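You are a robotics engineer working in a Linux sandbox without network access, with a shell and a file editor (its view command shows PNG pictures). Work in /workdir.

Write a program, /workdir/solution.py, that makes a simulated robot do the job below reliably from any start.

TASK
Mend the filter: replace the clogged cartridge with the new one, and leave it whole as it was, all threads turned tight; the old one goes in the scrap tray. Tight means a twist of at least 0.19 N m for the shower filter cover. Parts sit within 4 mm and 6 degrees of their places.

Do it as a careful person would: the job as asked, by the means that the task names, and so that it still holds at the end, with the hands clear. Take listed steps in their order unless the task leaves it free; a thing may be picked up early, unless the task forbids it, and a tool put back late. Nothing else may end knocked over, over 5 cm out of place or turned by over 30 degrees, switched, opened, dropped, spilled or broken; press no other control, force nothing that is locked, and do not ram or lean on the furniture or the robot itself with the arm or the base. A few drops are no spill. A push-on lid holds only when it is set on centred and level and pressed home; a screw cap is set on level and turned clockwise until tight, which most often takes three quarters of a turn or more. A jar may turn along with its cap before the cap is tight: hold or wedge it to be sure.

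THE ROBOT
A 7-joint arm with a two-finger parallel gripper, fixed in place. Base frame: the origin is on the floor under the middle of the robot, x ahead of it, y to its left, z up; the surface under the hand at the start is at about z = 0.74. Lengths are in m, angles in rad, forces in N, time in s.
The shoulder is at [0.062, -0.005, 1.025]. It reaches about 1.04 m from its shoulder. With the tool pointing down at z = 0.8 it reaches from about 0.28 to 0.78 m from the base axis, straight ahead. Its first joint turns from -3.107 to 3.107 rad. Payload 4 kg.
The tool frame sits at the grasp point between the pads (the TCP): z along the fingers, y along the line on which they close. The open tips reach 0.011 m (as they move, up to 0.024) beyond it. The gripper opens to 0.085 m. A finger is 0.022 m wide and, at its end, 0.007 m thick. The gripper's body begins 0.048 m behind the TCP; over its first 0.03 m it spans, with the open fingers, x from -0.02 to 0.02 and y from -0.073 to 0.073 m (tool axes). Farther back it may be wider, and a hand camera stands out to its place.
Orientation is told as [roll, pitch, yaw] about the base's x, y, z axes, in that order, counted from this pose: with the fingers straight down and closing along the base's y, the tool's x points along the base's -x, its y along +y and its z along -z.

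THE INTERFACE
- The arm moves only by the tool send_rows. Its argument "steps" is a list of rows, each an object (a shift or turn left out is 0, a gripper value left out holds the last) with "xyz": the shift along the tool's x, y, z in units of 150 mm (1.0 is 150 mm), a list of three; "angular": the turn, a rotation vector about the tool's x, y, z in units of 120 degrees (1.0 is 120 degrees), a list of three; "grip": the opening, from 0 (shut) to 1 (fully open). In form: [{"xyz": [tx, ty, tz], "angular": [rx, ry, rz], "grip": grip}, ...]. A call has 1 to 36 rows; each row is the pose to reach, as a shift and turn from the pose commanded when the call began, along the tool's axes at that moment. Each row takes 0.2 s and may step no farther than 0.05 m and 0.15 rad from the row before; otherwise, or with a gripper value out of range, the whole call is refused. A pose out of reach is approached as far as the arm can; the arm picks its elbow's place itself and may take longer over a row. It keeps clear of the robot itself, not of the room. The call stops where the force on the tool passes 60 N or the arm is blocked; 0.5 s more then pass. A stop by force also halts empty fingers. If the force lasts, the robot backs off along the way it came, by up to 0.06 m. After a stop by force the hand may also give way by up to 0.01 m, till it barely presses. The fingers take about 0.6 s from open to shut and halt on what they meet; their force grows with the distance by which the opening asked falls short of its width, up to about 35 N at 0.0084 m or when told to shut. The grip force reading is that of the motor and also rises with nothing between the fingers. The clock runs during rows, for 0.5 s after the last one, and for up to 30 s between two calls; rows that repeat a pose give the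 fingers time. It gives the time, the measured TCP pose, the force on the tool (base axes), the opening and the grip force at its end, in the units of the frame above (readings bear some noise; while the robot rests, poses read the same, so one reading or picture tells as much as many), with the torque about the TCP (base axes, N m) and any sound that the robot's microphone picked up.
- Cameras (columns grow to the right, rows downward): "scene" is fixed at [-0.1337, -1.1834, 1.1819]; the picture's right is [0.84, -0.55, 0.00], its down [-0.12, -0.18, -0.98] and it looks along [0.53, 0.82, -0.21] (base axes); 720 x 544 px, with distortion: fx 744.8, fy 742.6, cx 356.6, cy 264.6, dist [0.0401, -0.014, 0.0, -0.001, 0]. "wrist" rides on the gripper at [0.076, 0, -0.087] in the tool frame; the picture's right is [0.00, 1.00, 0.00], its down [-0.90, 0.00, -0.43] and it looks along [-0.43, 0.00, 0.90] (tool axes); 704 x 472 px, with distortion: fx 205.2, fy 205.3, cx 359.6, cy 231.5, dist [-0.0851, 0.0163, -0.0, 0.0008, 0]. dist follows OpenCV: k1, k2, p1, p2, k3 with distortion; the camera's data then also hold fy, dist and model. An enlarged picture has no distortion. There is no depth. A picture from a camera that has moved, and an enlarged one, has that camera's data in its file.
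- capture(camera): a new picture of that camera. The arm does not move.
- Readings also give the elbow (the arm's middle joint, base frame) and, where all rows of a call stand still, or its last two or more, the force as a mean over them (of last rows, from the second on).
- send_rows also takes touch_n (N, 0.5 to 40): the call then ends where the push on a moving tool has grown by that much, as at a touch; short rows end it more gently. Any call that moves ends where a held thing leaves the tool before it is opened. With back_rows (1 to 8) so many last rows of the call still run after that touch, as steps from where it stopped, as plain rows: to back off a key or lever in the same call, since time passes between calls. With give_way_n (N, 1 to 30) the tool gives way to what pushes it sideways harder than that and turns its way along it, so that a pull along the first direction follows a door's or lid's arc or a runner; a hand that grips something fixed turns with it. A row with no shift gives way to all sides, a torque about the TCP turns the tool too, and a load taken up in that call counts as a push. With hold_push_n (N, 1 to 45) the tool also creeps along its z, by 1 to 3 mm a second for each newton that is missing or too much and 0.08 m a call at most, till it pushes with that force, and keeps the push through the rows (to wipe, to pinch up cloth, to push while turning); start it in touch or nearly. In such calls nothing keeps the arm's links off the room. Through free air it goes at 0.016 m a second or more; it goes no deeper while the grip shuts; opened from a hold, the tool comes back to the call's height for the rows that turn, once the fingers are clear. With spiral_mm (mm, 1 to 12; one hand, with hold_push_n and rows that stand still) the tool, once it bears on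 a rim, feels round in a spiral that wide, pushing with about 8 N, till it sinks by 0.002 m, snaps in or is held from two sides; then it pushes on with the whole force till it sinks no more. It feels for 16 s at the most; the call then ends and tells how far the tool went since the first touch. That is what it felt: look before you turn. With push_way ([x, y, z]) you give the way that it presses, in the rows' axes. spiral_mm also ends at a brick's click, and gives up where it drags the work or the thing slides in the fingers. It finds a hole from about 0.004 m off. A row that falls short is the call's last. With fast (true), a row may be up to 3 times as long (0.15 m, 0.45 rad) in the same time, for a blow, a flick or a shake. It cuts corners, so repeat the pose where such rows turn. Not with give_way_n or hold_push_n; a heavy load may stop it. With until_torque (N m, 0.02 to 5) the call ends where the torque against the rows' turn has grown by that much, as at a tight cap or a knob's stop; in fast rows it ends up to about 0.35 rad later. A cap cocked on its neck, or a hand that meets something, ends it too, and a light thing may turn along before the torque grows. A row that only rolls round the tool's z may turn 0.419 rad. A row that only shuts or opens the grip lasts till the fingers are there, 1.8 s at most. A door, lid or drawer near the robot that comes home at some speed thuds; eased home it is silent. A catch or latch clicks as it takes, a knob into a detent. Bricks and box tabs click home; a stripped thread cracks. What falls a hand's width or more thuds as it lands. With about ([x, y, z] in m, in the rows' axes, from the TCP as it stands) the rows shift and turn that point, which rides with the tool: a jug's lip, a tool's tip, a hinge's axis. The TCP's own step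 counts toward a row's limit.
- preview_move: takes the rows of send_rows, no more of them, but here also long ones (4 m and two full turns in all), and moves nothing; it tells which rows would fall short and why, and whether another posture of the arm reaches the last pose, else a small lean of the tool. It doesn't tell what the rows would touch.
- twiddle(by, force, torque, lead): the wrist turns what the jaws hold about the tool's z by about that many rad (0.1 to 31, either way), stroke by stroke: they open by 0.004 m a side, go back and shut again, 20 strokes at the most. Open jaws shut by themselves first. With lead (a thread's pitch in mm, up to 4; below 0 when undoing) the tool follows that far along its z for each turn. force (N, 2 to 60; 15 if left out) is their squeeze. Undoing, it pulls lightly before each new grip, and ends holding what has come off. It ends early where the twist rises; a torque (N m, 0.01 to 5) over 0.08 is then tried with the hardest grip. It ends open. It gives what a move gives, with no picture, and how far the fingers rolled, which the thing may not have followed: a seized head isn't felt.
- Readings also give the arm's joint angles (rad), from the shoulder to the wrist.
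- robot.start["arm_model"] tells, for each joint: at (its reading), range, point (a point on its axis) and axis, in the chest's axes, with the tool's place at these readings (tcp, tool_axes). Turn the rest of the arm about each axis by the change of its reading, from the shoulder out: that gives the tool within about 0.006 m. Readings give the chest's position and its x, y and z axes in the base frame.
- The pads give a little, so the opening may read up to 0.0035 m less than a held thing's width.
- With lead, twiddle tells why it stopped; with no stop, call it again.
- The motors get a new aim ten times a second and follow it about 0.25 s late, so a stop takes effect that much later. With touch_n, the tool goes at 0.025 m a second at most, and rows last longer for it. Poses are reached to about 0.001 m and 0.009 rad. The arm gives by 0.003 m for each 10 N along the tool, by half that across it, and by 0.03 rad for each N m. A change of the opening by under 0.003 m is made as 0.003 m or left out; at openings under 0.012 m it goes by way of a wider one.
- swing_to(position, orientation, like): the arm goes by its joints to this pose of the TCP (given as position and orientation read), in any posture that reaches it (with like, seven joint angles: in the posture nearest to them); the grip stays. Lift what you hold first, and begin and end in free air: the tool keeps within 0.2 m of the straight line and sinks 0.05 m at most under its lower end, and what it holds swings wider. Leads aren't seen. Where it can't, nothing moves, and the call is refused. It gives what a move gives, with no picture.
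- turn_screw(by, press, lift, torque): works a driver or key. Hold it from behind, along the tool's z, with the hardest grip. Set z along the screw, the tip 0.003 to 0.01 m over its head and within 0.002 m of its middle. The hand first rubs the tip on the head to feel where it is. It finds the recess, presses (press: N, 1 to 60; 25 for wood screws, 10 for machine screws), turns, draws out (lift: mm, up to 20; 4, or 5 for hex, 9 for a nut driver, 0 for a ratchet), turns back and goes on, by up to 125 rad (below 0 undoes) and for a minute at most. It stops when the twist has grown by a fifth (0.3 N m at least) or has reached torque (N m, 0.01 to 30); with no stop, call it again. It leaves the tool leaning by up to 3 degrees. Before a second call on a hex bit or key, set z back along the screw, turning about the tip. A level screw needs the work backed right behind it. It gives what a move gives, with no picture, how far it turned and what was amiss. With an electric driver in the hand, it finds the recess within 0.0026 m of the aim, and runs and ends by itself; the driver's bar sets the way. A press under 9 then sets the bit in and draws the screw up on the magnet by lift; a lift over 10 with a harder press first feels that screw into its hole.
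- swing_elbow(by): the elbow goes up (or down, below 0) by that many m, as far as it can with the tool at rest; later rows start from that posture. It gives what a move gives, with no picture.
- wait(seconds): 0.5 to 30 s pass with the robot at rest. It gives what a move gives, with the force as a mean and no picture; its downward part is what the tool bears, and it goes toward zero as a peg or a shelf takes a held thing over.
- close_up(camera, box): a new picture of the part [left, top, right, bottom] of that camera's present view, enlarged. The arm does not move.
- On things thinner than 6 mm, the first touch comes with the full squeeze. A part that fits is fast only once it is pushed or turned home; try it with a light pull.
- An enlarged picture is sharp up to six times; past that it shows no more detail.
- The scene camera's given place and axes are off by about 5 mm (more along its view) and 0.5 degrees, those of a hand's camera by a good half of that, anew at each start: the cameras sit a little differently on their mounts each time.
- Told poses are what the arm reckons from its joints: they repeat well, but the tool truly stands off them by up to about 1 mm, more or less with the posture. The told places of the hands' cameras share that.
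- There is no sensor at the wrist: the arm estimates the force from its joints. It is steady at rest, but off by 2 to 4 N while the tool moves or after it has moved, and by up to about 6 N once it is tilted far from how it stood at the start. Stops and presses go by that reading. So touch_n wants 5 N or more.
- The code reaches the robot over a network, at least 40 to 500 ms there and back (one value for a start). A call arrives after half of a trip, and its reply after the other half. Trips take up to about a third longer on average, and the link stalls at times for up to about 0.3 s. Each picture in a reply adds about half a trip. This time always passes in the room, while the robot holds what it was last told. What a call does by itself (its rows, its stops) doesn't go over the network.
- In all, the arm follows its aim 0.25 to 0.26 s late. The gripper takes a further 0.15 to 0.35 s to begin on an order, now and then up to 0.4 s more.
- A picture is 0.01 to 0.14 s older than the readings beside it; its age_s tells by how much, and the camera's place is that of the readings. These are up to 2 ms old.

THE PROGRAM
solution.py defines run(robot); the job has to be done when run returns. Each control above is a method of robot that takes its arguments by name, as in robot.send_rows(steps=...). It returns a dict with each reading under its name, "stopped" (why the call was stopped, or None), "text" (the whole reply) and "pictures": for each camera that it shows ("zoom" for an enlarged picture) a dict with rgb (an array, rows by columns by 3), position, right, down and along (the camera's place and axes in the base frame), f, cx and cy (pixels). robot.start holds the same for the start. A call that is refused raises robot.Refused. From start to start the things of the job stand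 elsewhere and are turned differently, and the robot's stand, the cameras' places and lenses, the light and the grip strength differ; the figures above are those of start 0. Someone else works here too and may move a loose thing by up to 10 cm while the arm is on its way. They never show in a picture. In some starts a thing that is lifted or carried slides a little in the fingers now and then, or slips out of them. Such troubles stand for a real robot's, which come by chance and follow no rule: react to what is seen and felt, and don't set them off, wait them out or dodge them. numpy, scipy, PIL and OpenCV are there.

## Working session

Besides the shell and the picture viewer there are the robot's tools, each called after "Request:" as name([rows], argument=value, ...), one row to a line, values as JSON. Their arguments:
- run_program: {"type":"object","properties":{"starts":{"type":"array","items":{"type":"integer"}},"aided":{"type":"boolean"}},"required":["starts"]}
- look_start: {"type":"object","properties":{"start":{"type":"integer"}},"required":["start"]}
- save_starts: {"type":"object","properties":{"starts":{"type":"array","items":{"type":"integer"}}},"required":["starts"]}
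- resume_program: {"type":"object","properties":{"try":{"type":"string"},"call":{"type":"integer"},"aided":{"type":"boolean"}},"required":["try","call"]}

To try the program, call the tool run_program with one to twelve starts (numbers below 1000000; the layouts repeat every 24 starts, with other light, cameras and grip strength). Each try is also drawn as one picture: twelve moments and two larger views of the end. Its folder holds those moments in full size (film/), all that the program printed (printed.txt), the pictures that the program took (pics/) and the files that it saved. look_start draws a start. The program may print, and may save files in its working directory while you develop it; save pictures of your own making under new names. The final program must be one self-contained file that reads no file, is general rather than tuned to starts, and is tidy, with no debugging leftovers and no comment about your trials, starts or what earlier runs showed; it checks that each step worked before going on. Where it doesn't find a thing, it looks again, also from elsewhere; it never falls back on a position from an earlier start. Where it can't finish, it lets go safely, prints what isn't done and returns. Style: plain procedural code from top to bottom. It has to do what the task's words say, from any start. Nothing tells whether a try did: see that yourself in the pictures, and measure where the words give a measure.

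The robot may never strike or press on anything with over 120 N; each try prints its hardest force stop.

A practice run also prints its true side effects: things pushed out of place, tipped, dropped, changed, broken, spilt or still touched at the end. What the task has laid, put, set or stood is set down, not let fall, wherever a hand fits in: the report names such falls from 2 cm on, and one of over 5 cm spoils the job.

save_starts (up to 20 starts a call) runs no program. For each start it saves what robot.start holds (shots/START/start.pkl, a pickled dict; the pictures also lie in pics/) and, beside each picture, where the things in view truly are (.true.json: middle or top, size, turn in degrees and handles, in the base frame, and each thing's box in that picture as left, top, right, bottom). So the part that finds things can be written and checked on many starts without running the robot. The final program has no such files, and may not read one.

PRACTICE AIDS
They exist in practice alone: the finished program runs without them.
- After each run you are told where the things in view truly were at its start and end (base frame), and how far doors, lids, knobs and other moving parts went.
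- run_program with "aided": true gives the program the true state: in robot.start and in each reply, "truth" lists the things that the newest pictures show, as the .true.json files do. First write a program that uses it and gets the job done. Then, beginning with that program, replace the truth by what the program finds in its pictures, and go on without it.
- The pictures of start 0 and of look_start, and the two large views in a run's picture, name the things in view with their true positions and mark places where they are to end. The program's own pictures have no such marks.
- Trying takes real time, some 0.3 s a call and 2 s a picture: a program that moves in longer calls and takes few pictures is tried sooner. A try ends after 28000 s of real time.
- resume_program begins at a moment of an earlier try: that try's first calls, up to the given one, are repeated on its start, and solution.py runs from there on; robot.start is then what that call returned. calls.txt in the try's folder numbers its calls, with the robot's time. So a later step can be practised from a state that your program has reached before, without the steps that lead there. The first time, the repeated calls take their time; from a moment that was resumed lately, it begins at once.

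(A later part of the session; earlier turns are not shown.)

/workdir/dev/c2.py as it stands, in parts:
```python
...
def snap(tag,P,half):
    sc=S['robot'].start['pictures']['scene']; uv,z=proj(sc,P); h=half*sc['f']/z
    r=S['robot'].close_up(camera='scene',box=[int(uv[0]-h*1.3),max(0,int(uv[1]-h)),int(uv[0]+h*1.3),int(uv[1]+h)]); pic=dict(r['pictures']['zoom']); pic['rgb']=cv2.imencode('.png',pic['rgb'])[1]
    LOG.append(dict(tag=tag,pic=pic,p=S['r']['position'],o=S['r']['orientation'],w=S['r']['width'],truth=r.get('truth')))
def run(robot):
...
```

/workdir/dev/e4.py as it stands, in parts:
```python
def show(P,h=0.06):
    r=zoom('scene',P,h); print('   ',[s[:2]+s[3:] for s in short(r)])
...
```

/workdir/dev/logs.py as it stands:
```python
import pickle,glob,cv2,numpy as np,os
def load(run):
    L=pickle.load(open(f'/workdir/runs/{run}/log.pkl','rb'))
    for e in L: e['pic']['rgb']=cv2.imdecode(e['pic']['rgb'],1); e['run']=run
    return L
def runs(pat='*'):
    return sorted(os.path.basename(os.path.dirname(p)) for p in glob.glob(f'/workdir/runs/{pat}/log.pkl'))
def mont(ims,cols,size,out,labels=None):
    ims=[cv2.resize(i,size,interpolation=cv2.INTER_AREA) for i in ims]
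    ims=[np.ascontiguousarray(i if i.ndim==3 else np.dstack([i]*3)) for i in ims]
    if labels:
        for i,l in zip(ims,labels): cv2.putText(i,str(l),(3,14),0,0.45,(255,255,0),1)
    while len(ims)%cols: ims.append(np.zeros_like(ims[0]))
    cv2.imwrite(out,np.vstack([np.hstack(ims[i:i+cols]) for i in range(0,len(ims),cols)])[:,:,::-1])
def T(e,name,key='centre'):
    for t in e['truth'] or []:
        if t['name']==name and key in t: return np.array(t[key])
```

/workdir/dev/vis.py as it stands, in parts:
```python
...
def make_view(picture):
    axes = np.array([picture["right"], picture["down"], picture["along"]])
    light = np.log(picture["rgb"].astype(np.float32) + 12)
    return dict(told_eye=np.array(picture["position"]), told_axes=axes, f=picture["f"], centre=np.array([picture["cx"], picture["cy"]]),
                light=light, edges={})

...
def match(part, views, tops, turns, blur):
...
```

View /tmp/m.png

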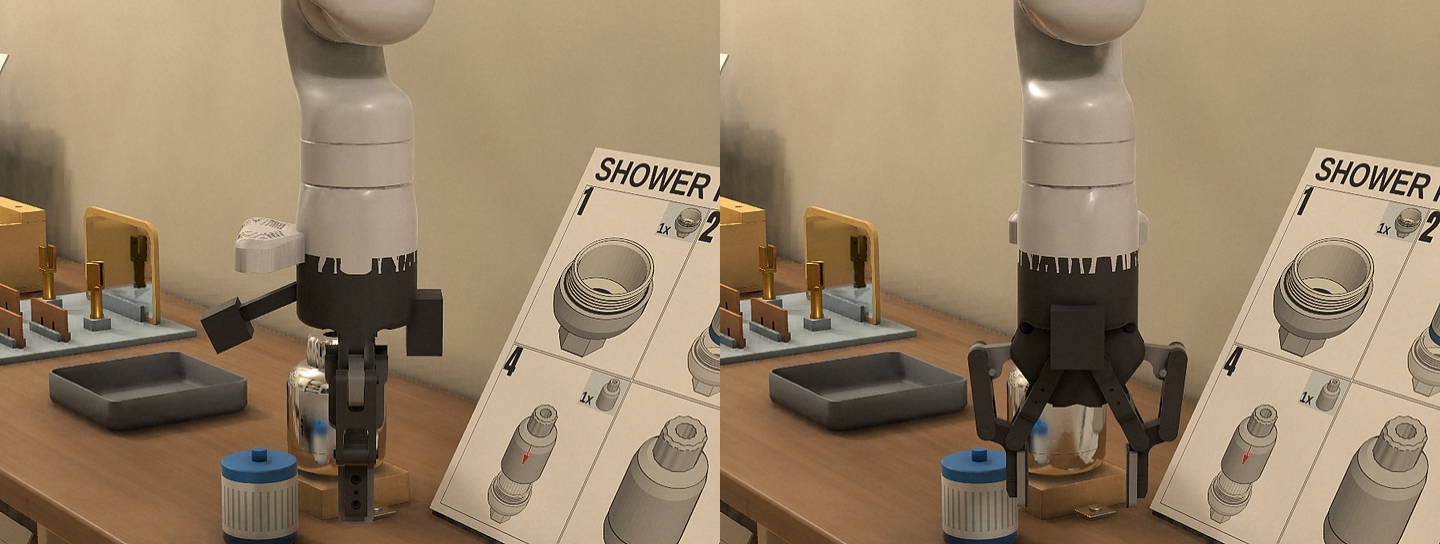

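View /workdir/start0/pics/000_scene.png

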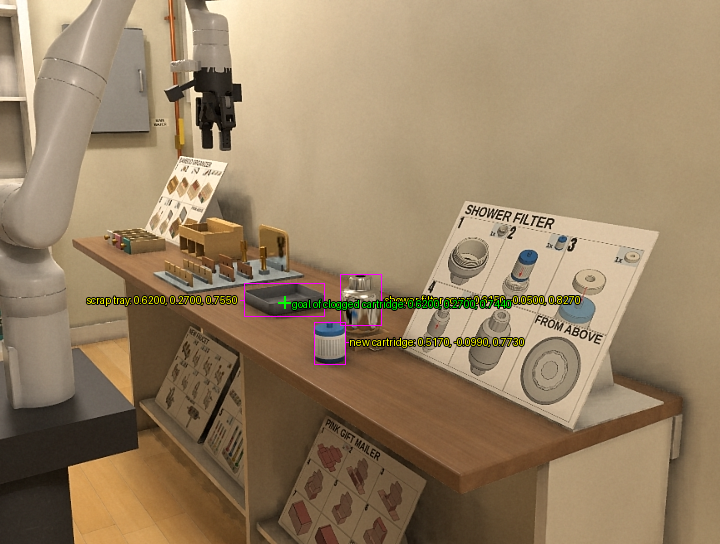

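```bash
cd /workdir && cat > /tmp/v.py <<'E'
import sys; sys.path.insert(0,'dev')
from logs import *
ims=[];lab=[]
for r in runs('018*'):
    L=load(r)
    for e in L:
        if e['tag'] in('top housing','pre housing','pre newin'):
            ims.append(e['pic']['rgb']); lab.append(r[4:]+' '+e['tag'])
print(len(ims))
mont(ims[:12],3,(528,354),'/tmp/m.png',lab)
E
python /tmp/v.py
```

```text
16
```

View /tmp/m.png

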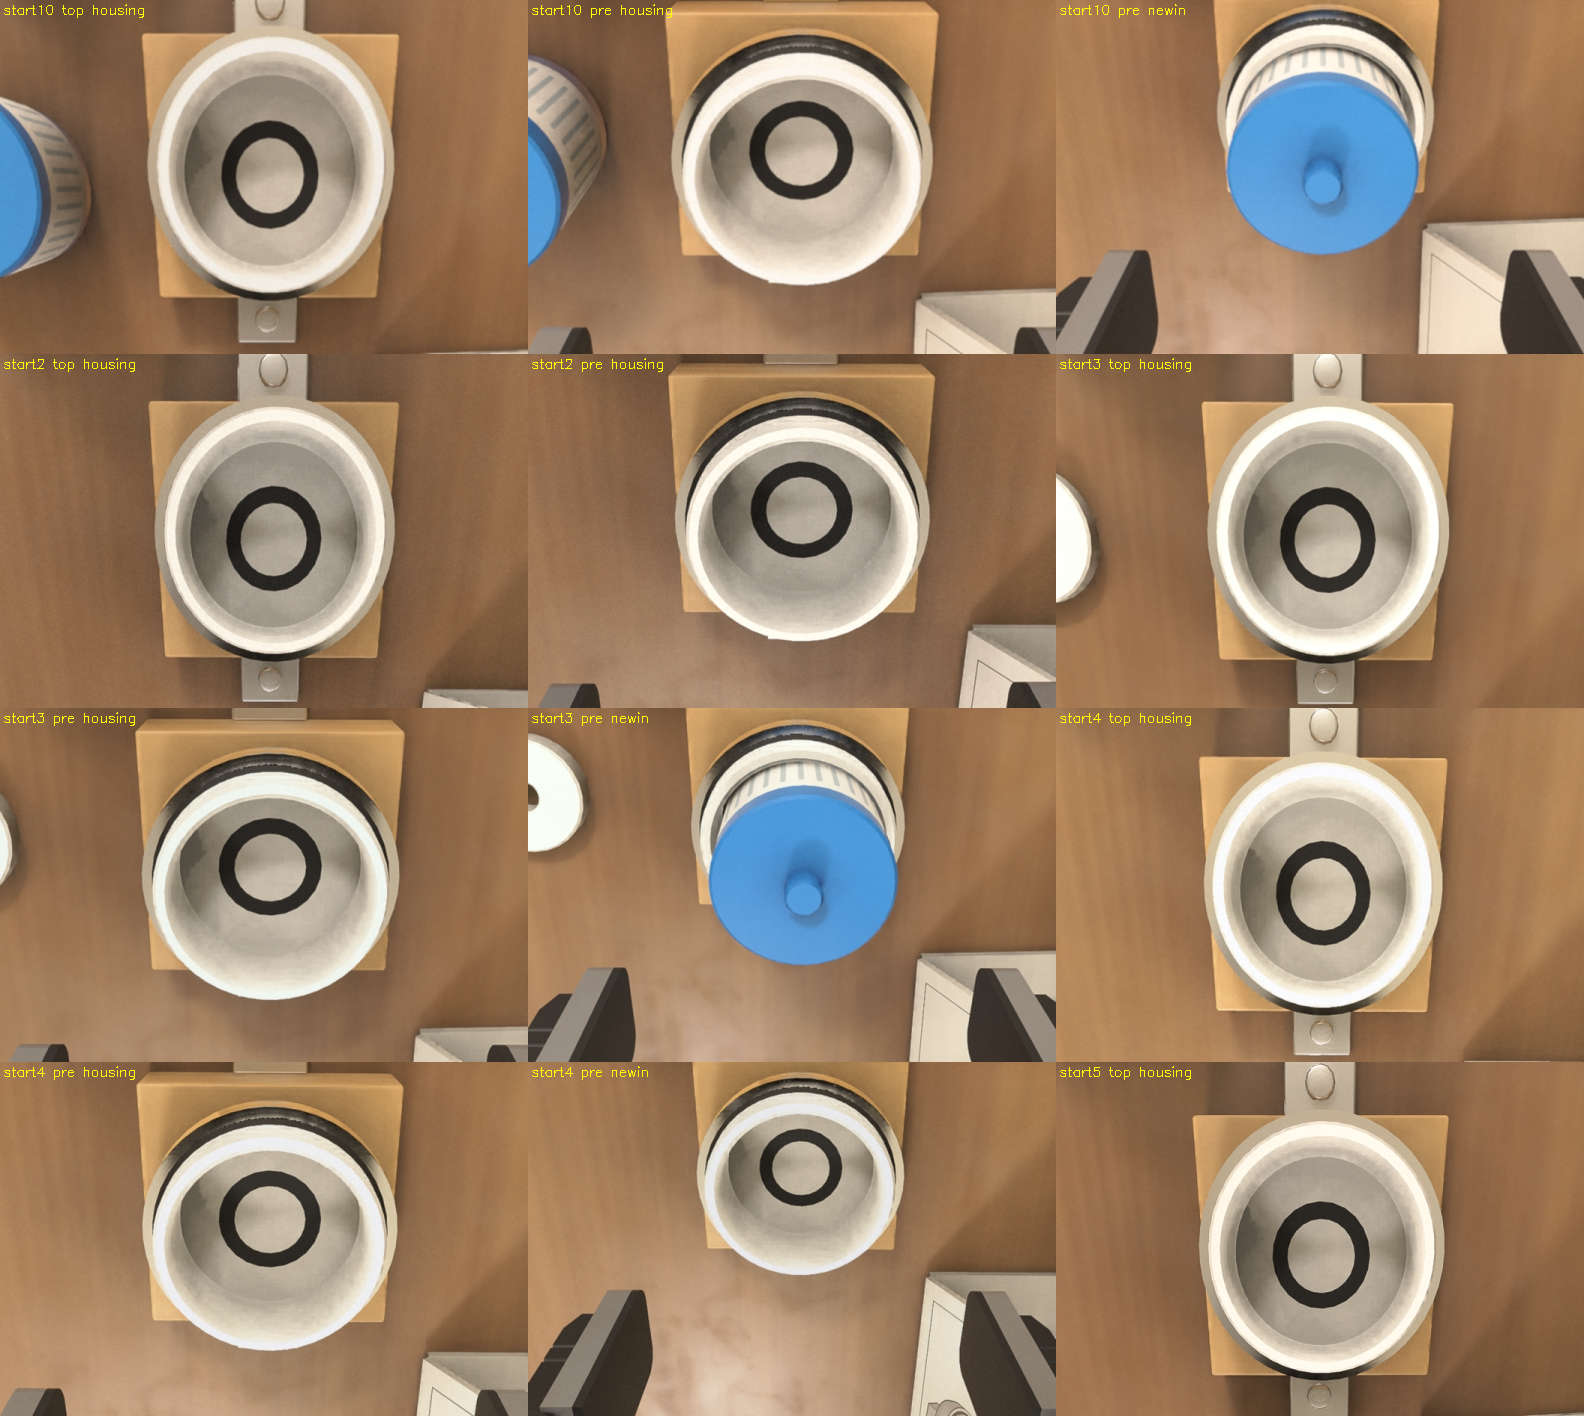

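```bash
cd /workdir && cat > /tmp/h.py <<'E'
import sys,pickle; sys.path.insert(0,'dev')
from logs import *; import vis; from vis import *
M=pickle.load(open('/tmp/mounts.pkl','rb')); print(M.keys())
rs=np.arange(0.008,0.042,0.0003); hs=np.arange(0.765,0.805,0.0005); acc=np.zeros((len(hs),len(rs))); n=0
for r in runs('018*'):
    L=load(r); 
    if r not in M: continue
    MOUNT[:]=M[r]
    for e in L:
        if e['tag'] in('top housing','pre housing'):
            c=T(e,'shower filter housing'); v=make_view(e['pic']); n+=1
            for j,R in enumerate(rs):
                p=dict(rims=rim(R,0,1,0))
                acc[:,j]+=match(p,[v],np.array([[c[0],c[1],h] for h in hs]),np.eye(3),0.0004)
acc/=n
mx=cv2.dilate(acc,np.ones((7,5)))
for i,j in zip(*np.where((acc==mx)&(acc>0.25))): print(round(rs[j],4),round(hs[i],4),acc[i,j].round(2))
E
python /tmp/h.py
```

```text
dict_keys(['018_start10', '018_start3', '018_start4', '018_start5'])
0.0314 0.7665 0.26
0.0338 0.767 0.28
0.0284 0.7675 0.33
0.0374 0.7685 0.3
0.0308 0.7715 0.28
0.0401 0.7715 0.33
0.011 0.773 0.66
0.0158 0.773 0.64
0.0329 0.7735 0.29
0.0365 0.7735 0.35
0.0275 0.774 0.33
0.0302 0.775 0.3
0.0323 0.777 0.3
0.0356 0.778 0.37
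0.0389 0.778 0.34
0.0317 0.7815 0.32
0.038 0.7825 0.41
0.0347 0.784 0.39
0.0146 0.7855 0.3
0.0287 0.786 0.27
0.0101 0.7865 0.31
0.0341 0.787 0.41
0.0371 0.787 0.5
0.026 0.7885 0.27
0.0302 0.7905 0.29
0.0332 0.7915 0.44
0.0275 0.796 0.39
0.032 0.7985 0.45
0.035 0.7995 0.3
0.0284 0.801 0.37
0.0281 0.805 0.28
```

```bash
cd /workdir && cat > /tmp/v.py <<'E'
import sys; sys.path.insert(0,'dev')
from logs import *
ims=[];lab=[]
for r in ['019_start0','019_start2','019_start4']:
    L=load(r)
    for e in L:
        ims.append(e['pic']['rgb']); lab.append(r[4:]+' '+e['tag'])
mont(ims[:12],4,(440,295),'/tmp/m.png',lab)
print([ (t['name'],t.get('centre'),t.get('size')) for t in L[0]['truth']])
E
python /tmp/v.py
```

```text
[('new cartridge', [0.77, 0.113, 0.773], [0.054, 0.054, 0.067]), ('shower filter cover', [0.565, 0.0, 0.827], [0.076, 0.074, 0.083]), ('scrap tray', None, [0.134, 0.134]), ('shower filter housing', [0.565, 0.0, 0.772], [0.075, 0.073, 0.052])]
```

View /tmp/m.png

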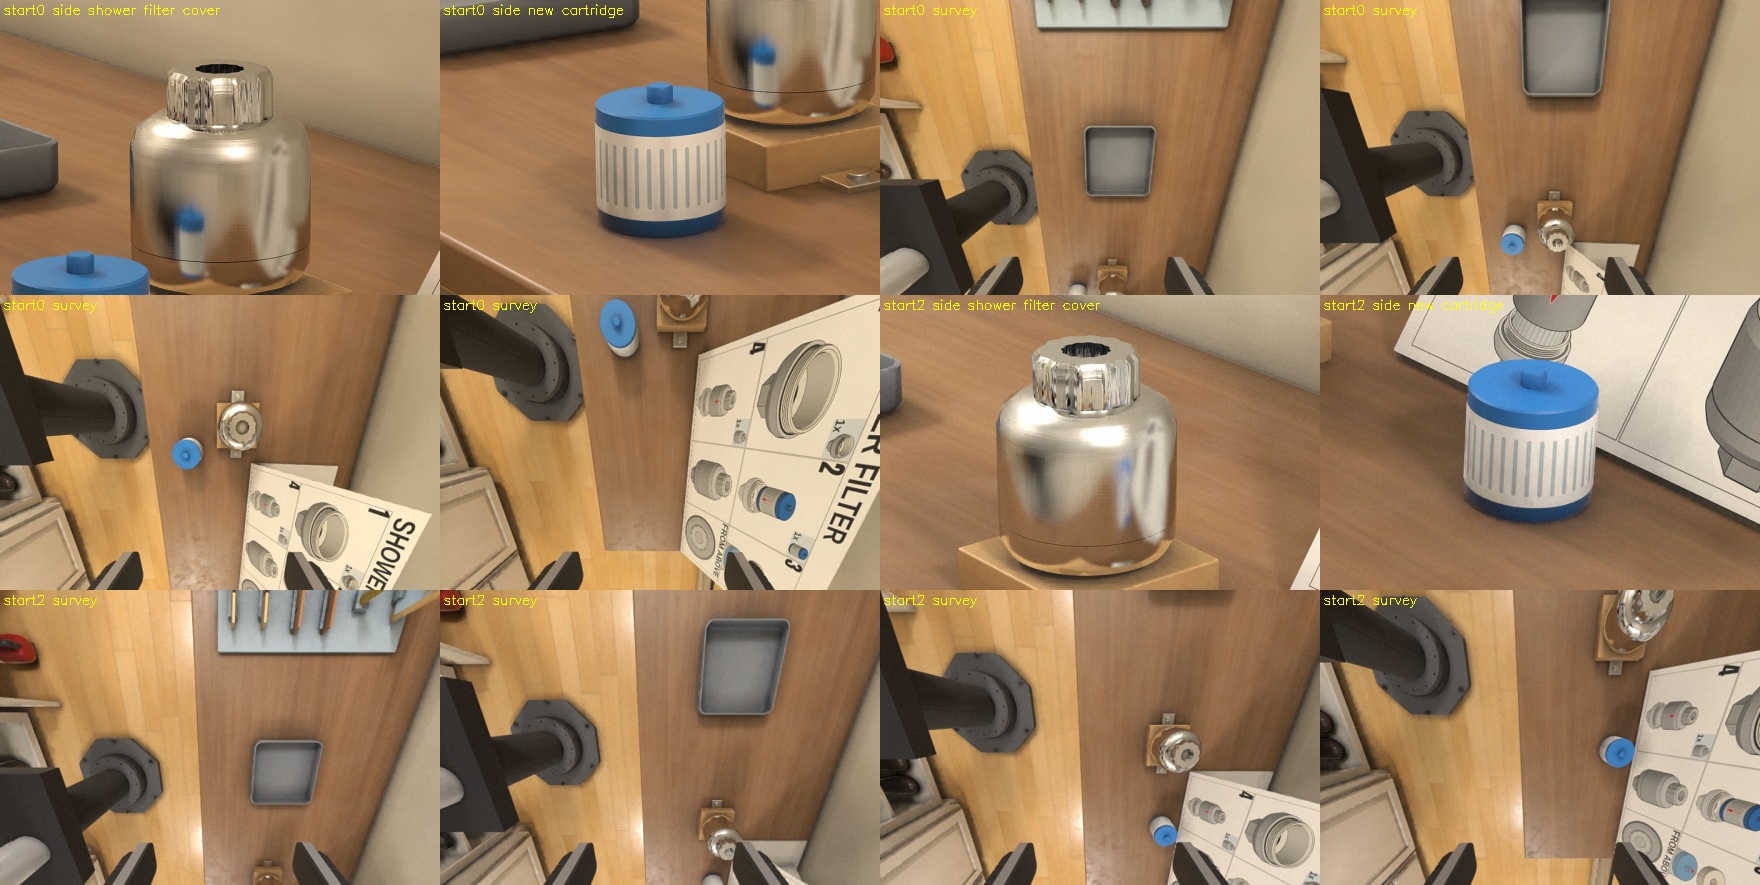

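```bash
mkdir -p /workdir/src && cd /workdir/src && cat > p1.py <<'E'
"""Mend the shower filter: swap its clogged cartridge for the new one and close it tight again.

A pose of the hand is [x, y, z, roll, pitch, yaw]. A place of a part is the middle of its top face
and the rotation from upright to how it stands. All is in the base frame, in m, rad and N.
"""
import itertools
import math
from collections import namedtuple
from types import SimpleNamespace

import cv2
import numpy as np
from scipy.optimize import least_squares
from scipy.spatial.transform import Rotation

UP = np.array([0.0, 0.0, 1.0])
UPRIGHT = np.eye(3)

# The robot.
POINTING_DOWN = np.diag([-1.0, 1.0, -1.0])
SHOULDER = np.array([0.06, 0.0, 1.025])
ARM_LENGTH = 0.73       # shoulder to wrist
HAND_LENGTH = 0.31      # wrist to TCP
PINCH = 0.013           # TCP to the spot of the pads that takes a part
FULL_OPENING = 0.085
CAMERA_OFFSET = 0.076
EASY_YAW = -math.pi / 2
EASY_JOINTS = [0.0, 0.5, 0.0, 1.1, 0.0, 1.5, 1.57]

# The bench and the filter.
BENCH = 0.74
CLOSED_HEIGHT = BENCH + 0.129     # top of the cover when screwed down
THREAD_PITCH = 0.002
THREAD_TURNS = 3
TIGHT_TWIST = 0.45

# The map of the bench.
CELL = 0.005
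MAP_CORNER = np.array([0.0, -0.7, BENCH])
MAP_SHAPE = (220, 280, 80)

Place = namedtuple("Place", "top turn score", defaults=(UPRIGHT, 0.0))
Hold = namedtuple("Hold", "part offset lean width")

arm = SimpleNamespace()
world = SimpleNamespace()


class Setback(Exception):
    """A step did not work out, and may be tried again."""


# ---------------------------------------------------------------------------------------------
# The parts

def rim(radius, height, face=0, wall=1, flutes=0.0, squareness=2):
    """A closed edge: its points, its tangents and the normals of the two faces that meet there."""
    angle = np.linspace(0, 2 * np.pi, round(2 * np.pi * radius / 0.001), endpoint=False)
    out = np.stack([np.cos(angle), np.sin(angle), 0 * angle], 1)
    size = (radius + flutes * np.cos(12 * angle)) / np.linalg.norm(out, squareness, axis=1)
    points = out * size[:, None] + height * UP
    tangents = np.roll(points, -1, 0) - np.roll(points, 1, 0)
    return np.stack([points, tangents, wall * out, 0 * out + face * UP], 1)


def make_part(name, radius, height, rims, **details):
    """Describe a part.

    crest: how far it stands above its top face. wall: the heights between which its side is straight.
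    seat: the height of its top in the filter. grips: (depth under the top, width) from above and
    from the side. lying: its tilt and the height of its top when toppled. spins: its turns about its
    own axis that look different. coolness: the range of its colour. least: the match that shows it.
    """
    part = dict(crest=0.0, wall=None, shoulder=None, lying=None, spins=[0], coolness=(-1.0, 0.9), least=0.3)
    return SimpleNamespace(name=name, radius=radius, height=height, rims=np.concatenate(rims), **{**part, **details})


def make_cartridge(name, **details):
    rims = [rim(0.02675, 0, 1), rim(0.02675, -0.008), rim(0.02675, -0.05), rim(0.02675, -0.059, -1),
            rim(0.005, 0.008, 1)]
    return make_part(name, 0.02675, 0.059, rims, crest=0.008, wall=(0.0, -0.059), seat=BENCH + 0.091,
                     grips=[(0.017, 0.0535), (0.022, 0.0535)], lying=(90, 0.027), **details)


OLD = make_cartridge("clogged cartridge", least=0.2)
NEW = make_cartridge("new cartridge", coolness=(0.9, 3.0))
PAD = make_part("pad", 0.0236, 0.0095, [rim(0.0236, 0, 1), rim(0.0236, -0.009, -1), rim(0.0062, 0, 1, 0)],
                seat=BENCH + 0.101, grips=[(0.0, 0.046)], coolness=(0.2, 0.9), least=0.35)
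COVER = make_part("cover", 0.0373, 0.083,
                  2 * [rim(0.0193, 0, 1, flutes=0.0006), rim(0.00985, 0, 1, 0, flutes=0.0003)]
                  + [rim(0.021, -0.003, flutes=0.0007), rim(0.0373, -0.083, -1)],
                  wall=(-0.037, -0.083), shoulder=0.018, seat=CLOSED_HEIGHT + THREAD_TURNS * THREAD_PITCH,
                  grips=[(0.0085, 0.043), (0.05, 0.0745)], lying=(115, 0.02), spins=[0, 10, 20], least=0.2)
HOUSING = make_part("housing", 0.0375, 0.033, 2 * [rim(0.011, 0, 1, 0), rim(0.0158, 0, 1, 0)] + [rim(0.032, 0.0255, 1)],
                    crest=0.026)
TRAY = make_part("scrap tray", 0.085, 0.03, [rim(0.07, 0, 1, squareness=10)], spins=range(0, 90, 6))


def spin(degrees):
    return Rotation.from_rotvec(math.radians(degrees) * UP).as_matrix()


def tilt_of(turn):
    return math.degrees(math.acos(np.clip(turn[2, 2], -1, 1)))


def apart(a, b):
    """Distance seen from above."""
    return np.linalg.norm(np.asarray(a)[..., :2] - np.asarray(b)[..., :2], axis=-1)


def square(centre, half, step):
    """A level grid of points round a centre."""
    offsets = np.arange(-round(half / step), round(half / step) + 1) * step
    return centre + np.array([(x, y, 0) for x in offsets for y in offsets])


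def body_points(part):
    """Points that fill the part, in its own frame."""
    rings = [rim(part.radius * share, height)[::8, 0] for share in (1.0, 0.5)
             for height in np.linspace(part.crest, -part.height, 4)]
    return np.concatenate(rings)


E
cat > p2.py <<'E'
# ---------------------------------------------------------------------------------------------
# Moving the arm

def rotation(poses):
    return Rotation.from_euler("xyz", poses[..., 3:]).as_matrix() @ POINTING_DOWN


def bearing(points):
    return np.arctan2(points[..., 1] - SHOULDER[1], points[..., 0] - SHOULDER[0])


def poses_of(positions, axes):
    """Poses for these positions and tool axes, with the yaw wound as the wrist can follow it."""
    angles = Rotation.from_matrix(axes @ POINTING_DOWN).as_euler("xyz")
    angles[..., 2] = bearing(positions) - (bearing(positions) - angles[..., 2]) % (2 * np.pi)
    return np.concatenate([positions, angles], -1)


def at_height(pose, z):
    return np.r_[pose[:2], z, pose[3:]]


def measured():
    pose = np.r_[arm.reading["position"], arm.reading["orientation"]]
    pose[5] += 2 * np.pi * round((arm.aim[5] - pose[5]) / (2 * np.pi))
    return pose


def rows_to(poses):
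    axes = rotation(arm.aim)
    shifts = (poses[:, :3] - arm.aim[:3]) @ axes / 0.15
    turns = Rotation.from_matrix(axes.T @ rotation(poses)).as_rotvec() / math.radians(120)
    return [{"xyz": shift.tolist(), "angular": turn.tolist()} for shift, turn in zip(shifts, turns)]


def send(rows, end, **options):
    """Send rows that lead to the pose end; True if they ran through. Notices a lost hold."""
    arm.reading = arm.robot.send_rows(steps=rows, **options)
    arm.aim = np.array(end)
    complete = not arm.reading["stopped"] and "out of reach" not in arm.reading["text"]
    if not complete:
        arm.aim = measured()
    if arm.hold and ("left the tool" in arm.reading["text"] or arm.reading["width"] < arm.hold.width - 0.01):
        part = arm.hold.part
        world.places[part.name] = Place(np.r_[held_top()[:2], BENCH + part.height])
        world.strayed.add(part.name)
        arm.hold = None
        raise Setback(f"the {part.name} slipped out of the fingers")
    return complete


def subdivide(path, step, turn):
    """Evenly paced poses along a path of poses, its first one left out."""
    legs = np.diff(path, axis=0)
    paces = np.maximum(np.linalg.norm(legs[:, :3], axis=1) / step, np.abs(legs[:, 3:]).sum(1) / turn)
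    clock = np.r_[0, np.cumsum(paces + 1e-6)]
    ticks = np.linspace(0, clock[-1], math.ceil(clock[-1]) + 1)[1:]
    return np.stack([np.interp(ticks, clock, column) for column in path.T], 1)


def follow(path, step, turn=0.13, **options):
    """Go along a path, by step and turn a row; False if something ended it early."""
    poses = subdivide(np.vstack([arm.aim, path]), step, turn)
    for chunk in np.array_split(poses, math.ceil(len(poses) / 22)):
        if not send(rows_to(chunk), chunk[-1], **options):
            return False
    return True


def move(path, step=0.04, turn=0.13):
    if not follow(path, step, turn):
        raise Setback(f"the arm was stopped: {arm.reading['stopped'] or 'out of reach'}")


def settle(pose):
    """Come to a nearby pose in free air, and correct by the measured pose."""
    move(pose, 0.01, 0.05)
    for _ in range(2):
        error = np.abs(measured() - pose)
        if error[:3].max() < 0.0005 and error[3:].max() < 0.006:
            break
        arm.aim = measured()
        move(pose, 0.01, 0.05)


def lower(z, force):
    """Go straight down to z, but no farther than a touch of that force; True at a touch."""
    return not follow(at_height(arm.aim, z), 0.004, touch_n=force)


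def set_fingers(opening):
    arm.opening = min(opening, FULL_OPENING)
    send([{"grip": arm.opening / FULL_OPENING}], arm.aim)


def reachable(pose):
    poses = subdivide(np.array([arm.aim, pose]), 0.1, 0.4)
    return "would fall short" not in arm.robot.preview_move(steps=rows_to(poses))


def held_top():
    pose = measured()
    return pose[:3] + rotation(pose) @ arm.hold.offset


def take_easy_posture():
    """Swing into a posture that leaves the wrist room to turn either way."""
    arm.aim = np.array([0.5, 0.0, BENCH + 0.37, 0.0, 0.0, EASY_YAW])
    arm.reading = arm.robot.swing_to(position=arm.aim[:3].tolist(), orientation=arm.aim[3:].tolist(), like=EASY_JOINTS)
    arm.aim = measured()


E
cat > p3.py <<'E'
# ---------------------------------------------------------------------------------------------
# Pictures, and matching the parts' outlines to them

def make_view(picture):
    light = np.log(picture["rgb"].astype(np.float32) + 12)
    return SimpleNamespace(eye=np.array(picture["position"]), f=picture["f"], light=light, edges={},
                           axes=np.array([picture["right"], picture["down"], picture["along"]]),
                           centre=np.array([picture["cx"], picture["cy"]]))


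def enlarge(box):
    height, width = world.lens["rgb"].shape[:2]
    box = np.clip(box, 0, [width, height, width, height]).astype(int).tolist()
    return make_view(arm.robot.close_up(camera="wrist", box=box)["pictures"]["zoom"])


def look_wide():
    x, y = world.lens["cx"], world.lens["cy"]
    return enlarge([x - 200, y - 200, x + 200, y + 68])


def look_at(point, half=0.055):
    """An enlarged picture that shows at least so far round the point."""
    pose, lens = measured(), world.lens
    ray = world.camera_axes @ ((point - pose[:3]) @ rotation(pose) - world.camera_eye)
    flat = ray[:2] / ray[2]
    spread = flat @ flat
    middle = flat * (1 + lens["dist"][0] * spread + lens["dist"][1] * spread ** 2) * lens["f"] + (lens["cx"], lens["cy"])
    size = np.array([1.4, 1.0]) * half * lens["f"] / ray[2]
    return enlarge(np.r_[middle - size, middle + size])


def camera(view, mount=None):
    """The camera's place and axes, corrected for how it sits on its mount."""
    mount = world.mount if mount is None else mount
    return view.eye + mount[:3] @ view.axes, Rotation.from_rotvec(mount[3:]).as_matrix() @ view.axes


def pixels(view, rays):
    return rays[..., :2] / np.maximum(rays[..., 2:], 1e-3) * view.f + view.centre


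def project(view, points, mount=None):
    eye, axes = camera(view, mount)
    return pixels(view, (points - eye) @ axes.T)


def in_picture(view, where):
    return ((where > 0) & (where < np.array(view.light.shape[1::-1]) - 1)).all(-1)


def sample(image, where):
    where = where.astype(np.float32)
    return cv2.remap(image, where[..., 0], where[..., 1], cv2.INTER_LINEAR)


def tint(view, points):
    """Blue against red at a 2-D array of points; NaN where the picture does not show them."""
    where = project(view, points)
    image = cv2.GaussianBlur(view.light[..., 2] - view.light[..., 0], (0, 0), 1.5)
    return np.where(in_picture(view, where), sample(image, where), np.nan)


def edge_field(view, blur):
    """Edge strength (0 to 1) along the doubled edge direction, at a blur given in pixels."""
    blur = max(1.0, 2 ** (round(2 * math.log2(blur)) / 2))
    if blur not in view.edges:
        smooth = cv2.GaussianBlur(view.light, (0, 0), blur)
        gx, gy = (cv2.Sobel(smooth, -1, *way, scale=blur / 8) for way in ((1, 0), (0, 1)))
        field = np.dstack([(gx * gx - gy * gy).mean(2), (2 * gx * gy).mean(2)])
        window = np.ones((2 * round(1.5 * blur) + 1,) * 2, np.uint8)
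        peak = cv2.dilate(np.hypot(field[..., 0], field[..., 1]), window)
        view.edges[blur] = field / (peak + 0.03 ** 2)[..., None]
    return view.edges[blur]


def outline(part, eyes, stride):
    """The part's edges as seen from eyes in its own frame: rays, their normals and which of them show."""
    points, tangents, wall, face = part.rims[::stride].transpose(1, 0, 2)
    rays = points - eyes[:, None]
    pieces = [(rays, tangents, ((rays * wall).sum(2) < 0) | ((rays * face).sum(2) < 0))]
    if part.wall:
        heights = np.arange(part.wall[1], part.wall[0], 0.001 * stride)[:, None] * UP
        aside = np.hypot(eyes[:, :1], eyes[:, 1:2]) + 1e-6
        for side in (-1, 1):
            angle = np.arctan2(eyes[:, 1:2], eyes[:, :1]) + side * np.arccos(np.minimum(part.radius / aside, 1))
            rays = part.radius * np.dstack([np.cos(angle), np.sin(angle), 0 * angle]) + heights - eyes[:, None]
            pieces.append((rays, UP, np.broadcast_to(aside > 1.5 * part.radius, rays.shape[:2])))
    if part.shoulder:
        points, tangents, out, _ = rim(part.radius, part.wall[0])[::stride].transpose(1, 0, 2)
        to_eye = eyes[:, None] - (points - part.shoulder * out)
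        across, above = (to_eye * out).sum(2), to_eye[..., 2]
        slope = np.arctan2(above, across) - np.arccos(np.minimum(part.shoulder / np.hypot(across, above), 1))
        normals = np.cos(slope)[..., None] * out + np.sin(slope)[..., None] * UP
        pieces.append((part.shoulder * normals - to_eye, tangents, (slope > 0) & (slope < 0.6)))
    pieces = [(rays, np.cross(tangents, rays), shown) for rays, tangents, shown in pieces]
    return [np.concatenate(piece, 1) for piece in zip(*pieces)]


def match(part, views, tops, turns, blur):
    """How well (up to 1) the pictures' edges agree with the part at each of these places."""
    turns = np.broadcast_to(turns, (len(tops), 3, 3))
    if len(tops) > 1000:
        return np.concatenate([match(part, views, tops[i:i + 1000], turns[i:i + 1000], blur)
                               for i in range(0, len(tops), 1000)])
    total, count = 0, 0
    for view in views:
        eye, axes = camera(view)
        rays, normals, shown = outline(part, ((eye - tops)[:, None] @ turns)[:, 0], math.ceil(blur / 0.0004))
        to_camera = (axes @ turns).transpose(0, 2, 1)
        where, normals = pixels(view, rays @ to_camera), normals @ to_camera
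        share = (shown & in_picture(view, where)) / np.maximum(shown.sum(1, keepdims=True), 1)
        field = sample(edge_field(view, blur * view.f / np.linalg.norm(tops.mean(0) - eye)), where)
        x, y = normals[..., 0], normals[..., 1]
        agreement = (field[..., 0] * (x * x - y * y) + field[..., 1] * 2 * x * y) / (x * x + y * y + 1e-30)
        total += (agreement * share).sum(1)
        count += share.sum(1)
    return total / np.maximum(count, min(len(views), 1.5))


def shifts(*ways):
    return [np.r_[way, 0, 0, 0] for way in ways]


def swivels(*axes):
    return [np.r_[0, 0, 0, axis] for axis in axes]


def refine(part, views, place, freedoms, step=0.001):
    """Climb to the best match, with ever finer steps in the given freedoms."""
    top, turn = place.top, place.turn
    if len(part.spins) > 1:
        freedoms = freedoms + swivels(turn[:, 2])
    moves = np.array(list(itertools.product((0, -1, 1), repeat=len(freedoms))))
    moves = moves[np.abs(moves).sum(1) <= 3] @ np.array(freedoms)
    for _ in range(50):
        tops = top + moves[:, :3] * step
        turns = Rotation.from_rotvec(moves[:, 3:] * step / max(part.radius, 0.025)).as_matrix() @ turn
        scores = match(part, views, tops, turns, max(0.75 * step, 0.0004))
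        best = scores.argmax()
        top, turn = tops[best], turns[best]
        if best == 0:
            step /= 2
            if step < 0.0001:
                break
    return Place(top, turn, scores[best])


def best_of(places):
    return max(places, key=lambda place: place.score)


def locate(part, views, guess, half=0.016):
    """The best place near the guess, at its height and with its tilt."""
    tops = square(guess.top, half, 0.002)
    starts = []
    for turn in (guess.turn @ spin(degrees) for degrees in part.spins):
        scores = match(part, views, tops, turn, 0.0015)
        starts.append(Place(tops[scores.argmax()], turn, scores.max()))
    starts.sort(key=lambda place: -place.score)
    return best_of(refine(part, views, start, shifts(*UPRIGHT[:2])) for start in starts[:3])


def right_colour(part, views, place):
    ring = place.top + rim(0.6 * part.radius, -0.003)[:, 0] @ place.turn.T
    tints = np.concatenate([tint(view, ring[None])[0] for view in views])
    tints = tints[np.isfinite(tints)]
    return len(tints) > 0 and part.coolness[0] < np.percentile(tints, 70) - world.wood_tint < part.coolness[1]


def is_shown(part, views, place):
    return place.score > part.least and right_colour(part, views, place)


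def scan(part, views, spots, height, turns):
    """The few best separate places, out of these spots of the bench and these turns."""
    tops = np.c_[spots[:, :2], np.full(len(spots), height)]
    scores = np.array([match(part, views, tops, turn, 0.002) for turn in turns])
    places = []
    while len(places) < 4 and scores.max() > 0:
        turn, spot = np.unravel_index(scores.argmax(), scores.shape)
        places.append(refine(part, views, Place(tops[spot], turns[turn]), shifts(*UPRIGHT[:2]) + swivels(UP), 0.002))
        scores[:, apart(tops, tops[spot]) < 0.02] = 0
    return sorted((place for place in places if right_colour(part, views, place)), key=lambda place: -place.score)


E
cat > /tmp/t1.py <<'E'
import sys,time; sys.path.insert(0,'dev')
from logs import *
exec(open('src/p1.py').read()+open('src/p2.py').read()+open('src/p3.py').read())
world.mount=np.zeros(6)
def cells(): 
    return MAP_CORNER+CELL*np.dstack(list(np.mgrid[:MAP_SHAPE[0],:MAP_SHAPE[1]])+[np.zeros(MAP_SHAPE[:2])])
for r in runs('019*'):
    L=[e for e in load(r) if e['tag']=='survey']; V=[make_view(e['pic']) for e in L]
    c=next(T(e,'shower filter cover') for e in L if T(e,'shower filter cover') is not None)
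    tr=[t for e in L for t in e['truth'] if t['name']=='scrap tray'][0]
    G=cells(); ti=np.array([tint(v,G) for v in V]); 
    zone=(abs(G[...,0]-0.65)<0.12)&(abs(G[...,1])<0.4)
    world.wood_tint=np.nanpercentile(ti[:,zone],30)
    t=time.time()
    sp=square(np.array([0.62,0.3,0]),0.2,0.004)
    P=scan(TRAY,V[:2],sp,BENCH+0.03,[spin(a) for a in range(0,90,15)])
    rows=abs(G[0,:,1]-c[1]-0.12)<0.3
    steps=np.nanmean([abs(np.gradient(np.where(np.isfinite(tt),sample(v.light.mean(2),project(v,G)),np.nan),axis=0))[:,rows] for v,tt in zip(V,ti)],axis=0)
    prof=np.nanpercentile(steps,30,axis=1); xs=G[:,0,0]; m=(xs>c[0]-0.3)&(xs<c[0]-0.06)
    cool=np.nanmin(ti,0)-world.wood_tint; wood=cool<0.22
    wall=xs[wood[:,rows].mean(1)>0.15].max()
    o=np.argsort(-prof[m])
    print(r,c[:2],'front',(xs[m][o[:3]]-c[0]).round(3),prof[m][o[:4]].round(2),'wall',round(wall-c[0],3),'tray',[( (p.top[:2]-c[:2]).round(3),round(p.score,2)) for p in P[:2]],round(time.time()-t,1))
print(tr)
E
cd /workdir; python -W ignore /tmp/t1.py
```

```text
019_start0 [ 0.615 -0.05 ] front [-0.19  -0.185 -0.225] [0.12 0.1  0.04 0.04] wall 0.26 tray [(array([0.005, 0.318]), np.float64(0.53)), (array([-0.009,  0.318]), np.float64(0.43))] 1.8
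019_start1 [0.615 0.05 ] front [-0.185 -0.19  -0.18 ] [0.11 0.06 0.04 0.03] wall 0.26 tray [(array([0.   , 0.322]), np.float64(0.47)), (array([-0.007,  0.322]), np.float64(0.4))] 1.8
019_start10 [ 0.665 -0.1  ] front [-0.185 -0.28  -0.19 ] [0.1  0.07 0.06 0.05] wall 0.26 tray [(array([-0.001,  0.322]), np.float64(0.48)), (array([0.012, 0.324]), np.float64(0.45))] 1.8
019_start12 [0.615 0.   ] front [-0.19  -0.185 -0.23 ] [0.11 0.1  0.03 0.03] wall 0.26 tray [(array([0.007, 0.32 ]), np.float64(0.62)), (array([-0.008,  0.32 ]), np.float64(0.53))] 1.7
019_start14 [ 0.715 -0.05 ] front [-0.185 -0.18  -0.28 ] [0.16 0.15 0.04 0.03] wall 0.265 tray [(array([0.005, 0.322]), np.float64(0.64)), (array([0.005, 0.298]), np.float64(0.32))] 1.7
019_start16 [ 0.565 -0.1  ] front [-0.175 -0.18  -0.195] [0.1  0.09 0.04 0.03] wall 0.27 tray [(array([0.015, 0.324]), np.float64(0.55)), (array([0.015, 0.302]), np.float64(0.35))] 1.7
019_start18 [0.715 0.   ] front [-0.185 -0.18  -0.28 ] [0.16 0.15 0.04 0.03] wall 0.265 tray [(array([0.001, 0.324]), np.float64(0.48)), (array([0.001, 0.302]), np.float64(0.36))] 1.6
019_start2 [ 0.715 -0.1  ] front [-0.185 -0.18  -0.28 ] [0.15 0.13 0.05 0.03] wall 0.26 tray [(array([0.004, 0.32 ]), np.float64(0.61)), (array([-0.012,  0.32 ]), np.float64(0.41))] 1.7
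019_start3 [ 0.715 -0.05 ] front [-0.185 -0.18  -0.19 ] [0.13 0.08 0.05 0.05] wall 0.26 tray [(array([0.005, 0.32 ]), np.float64(0.62)), (array([-0.011,  0.32 ]), np.float64(0.45))] 1.7
019_start4 [0.565 0.   ] front [-0.185 -0.18  -0.2  ] [0.09 0.09 0.04 0.03] wall 0.26 tray [(array([0.009, 0.321]), np.float64(0.71)), (array([0.009, 0.297]), np.float64(0.43))] 1.7
019_start5 [0.615 0.05 ] front [-0.185 -0.19  -0.23 ] [0.11 0.11 0.04 0.03] wall 0.26 tray [(array([0.005, 0.322]), np.float64(0.49)), (array([-0.008,  0.322]), np.float64(0.37))] 1.7
019_start8 [0.715 0.05 ] front [-0.185 -0.18  -0.19 ] [0.12 0.07 0.03 0.02] wall 0.265 tray [(array([-0.003,  0.316]), np.float64(0.48)), (array([0.013, 0.316]), np.float64(0.41))] 1.8
{'name': 'scrap tray', 'top': [0.72, 0.37, 0.744], 'size': [0.134, 0.134], 'yaw': -90.0}
```

```bash
cd /workdir; cat > /tmp/t2.py <<'E'
import sys,time; sys.path.insert(0,'dev')
from logs import *
exec(open('src/p1.py').read()+open('src/p2.py').read()+open('src/p3.py').read())
world.mount=np.zeros(6); world.wood_tint=-0.62
D=[]
for r in runs('019*')[:6]:
    L=[e for e in load(r) if e['tag']=='survey']; V=[make_view(e['pic']) for e in L]
    tr=[t for e in L for t in e['truth'] if t['name']=='scrap tray'][0]; D.append((V[:2],np.r_[tr['top'][:2],0.77]))
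for sq in (8,14):
  for R in (0.064,0.066,0.068,0.07,0.072,0.074):
    p=make_part('t',0.085,0.03,[rim(R,0,1,squareness=sq)],spins=[0])
    o=[locate(p,V,Place(t)) for V,t in D]
    print(sq,R,np.round([q.score for q in o],2),[tuple(((q.top-t)[:2]*1000).round().astype(int).tolist()) for q,(V,t) in zip(o,D)])
ims=[]
for r in ('018_start3','018_start5','018_start10'):
    for e in load(r):
        if e['tag'] in('top old','pre clogged cartridge','wide tray'): ims.append(e['pic']['rgb'])
mont(ims,3,(528,354),'/tmp/m.png')
E
python -W ignore /tmp/t2.py
```

```text
8 0.064 [0.58 0.47 0.51 0.57 0.54 0.57] [(0, -6), (2, -5), (-8, -2), (1, -6), (-5, -4), (12, -1)]
8 0.066 [0.6  0.53 0.6  0.64 0.49 0.53] [(2, -6), (4, 2), (3, 5), (3, -4), (8, 5), (6, 8)]
8 0.068 [0.51 0.51 0.6  0.65 0.53 0.55] [(-1, -1), (1, 0), (-3, 2), (0, -2), (3, 4), (8, 3)]
8 0.07 [0.54 0.47 0.58 0.58 0.68 0.55] [(0, -2), (0, 2), (-1, 2), (-2, 0), (5, 2), (9, 4)]
8 0.072 [0.55 0.47 0.52 0.49 0.65 0.57] [(2, 0), (4, -4), (-2, 5), (-4, 2), (2, 4), (11, 7)]
8 0.074 [0.48 0.44 0.52 0.44 0.52 0.48] [(-6, -3), (-4, -2), (-4, -3), (-5, 4), (-4, 6), (8, -1)]
14 0.064 [0.61 0.49 0.58 0.59 0.54 0.59] [(0, -6), (2, -5), (1, -2), (1, -6), (-5, -4), (12, -1)]
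14 0.066 [0.64 0.56 0.66 0.65 0.52 0.6 ] [(2, 1), (4, 2), (-1, 5), (-2, -4), (8, 6), (6, 7)]
14 0.068 [0.57 0.58 0.64 0.72 0.55 0.6 ] [(-1, -1), (1, 0), (-3, 2), (0, -2), (3, 4), (8, 4)]
14 0.07 [0.52 0.5  0.58 0.62 0.68 0.54] [(1, -2), (-1, 2), (-1, 4), (-2, 0), (5, 2), (10, 4)]
14 0.072 [0.57 0.47 0.51 0.52 0.64 0.55] [(2, -5), (5, -4), (-7, 5), (-4, 2), (2, 4), (11, 7)]
14 0.074 [0.48 0.44 0.48 0.45 0.52 0.47] [(-6, -3), (-4, -2), (-4, 8), (6, 4), (0, 7), (8, -1)]
```

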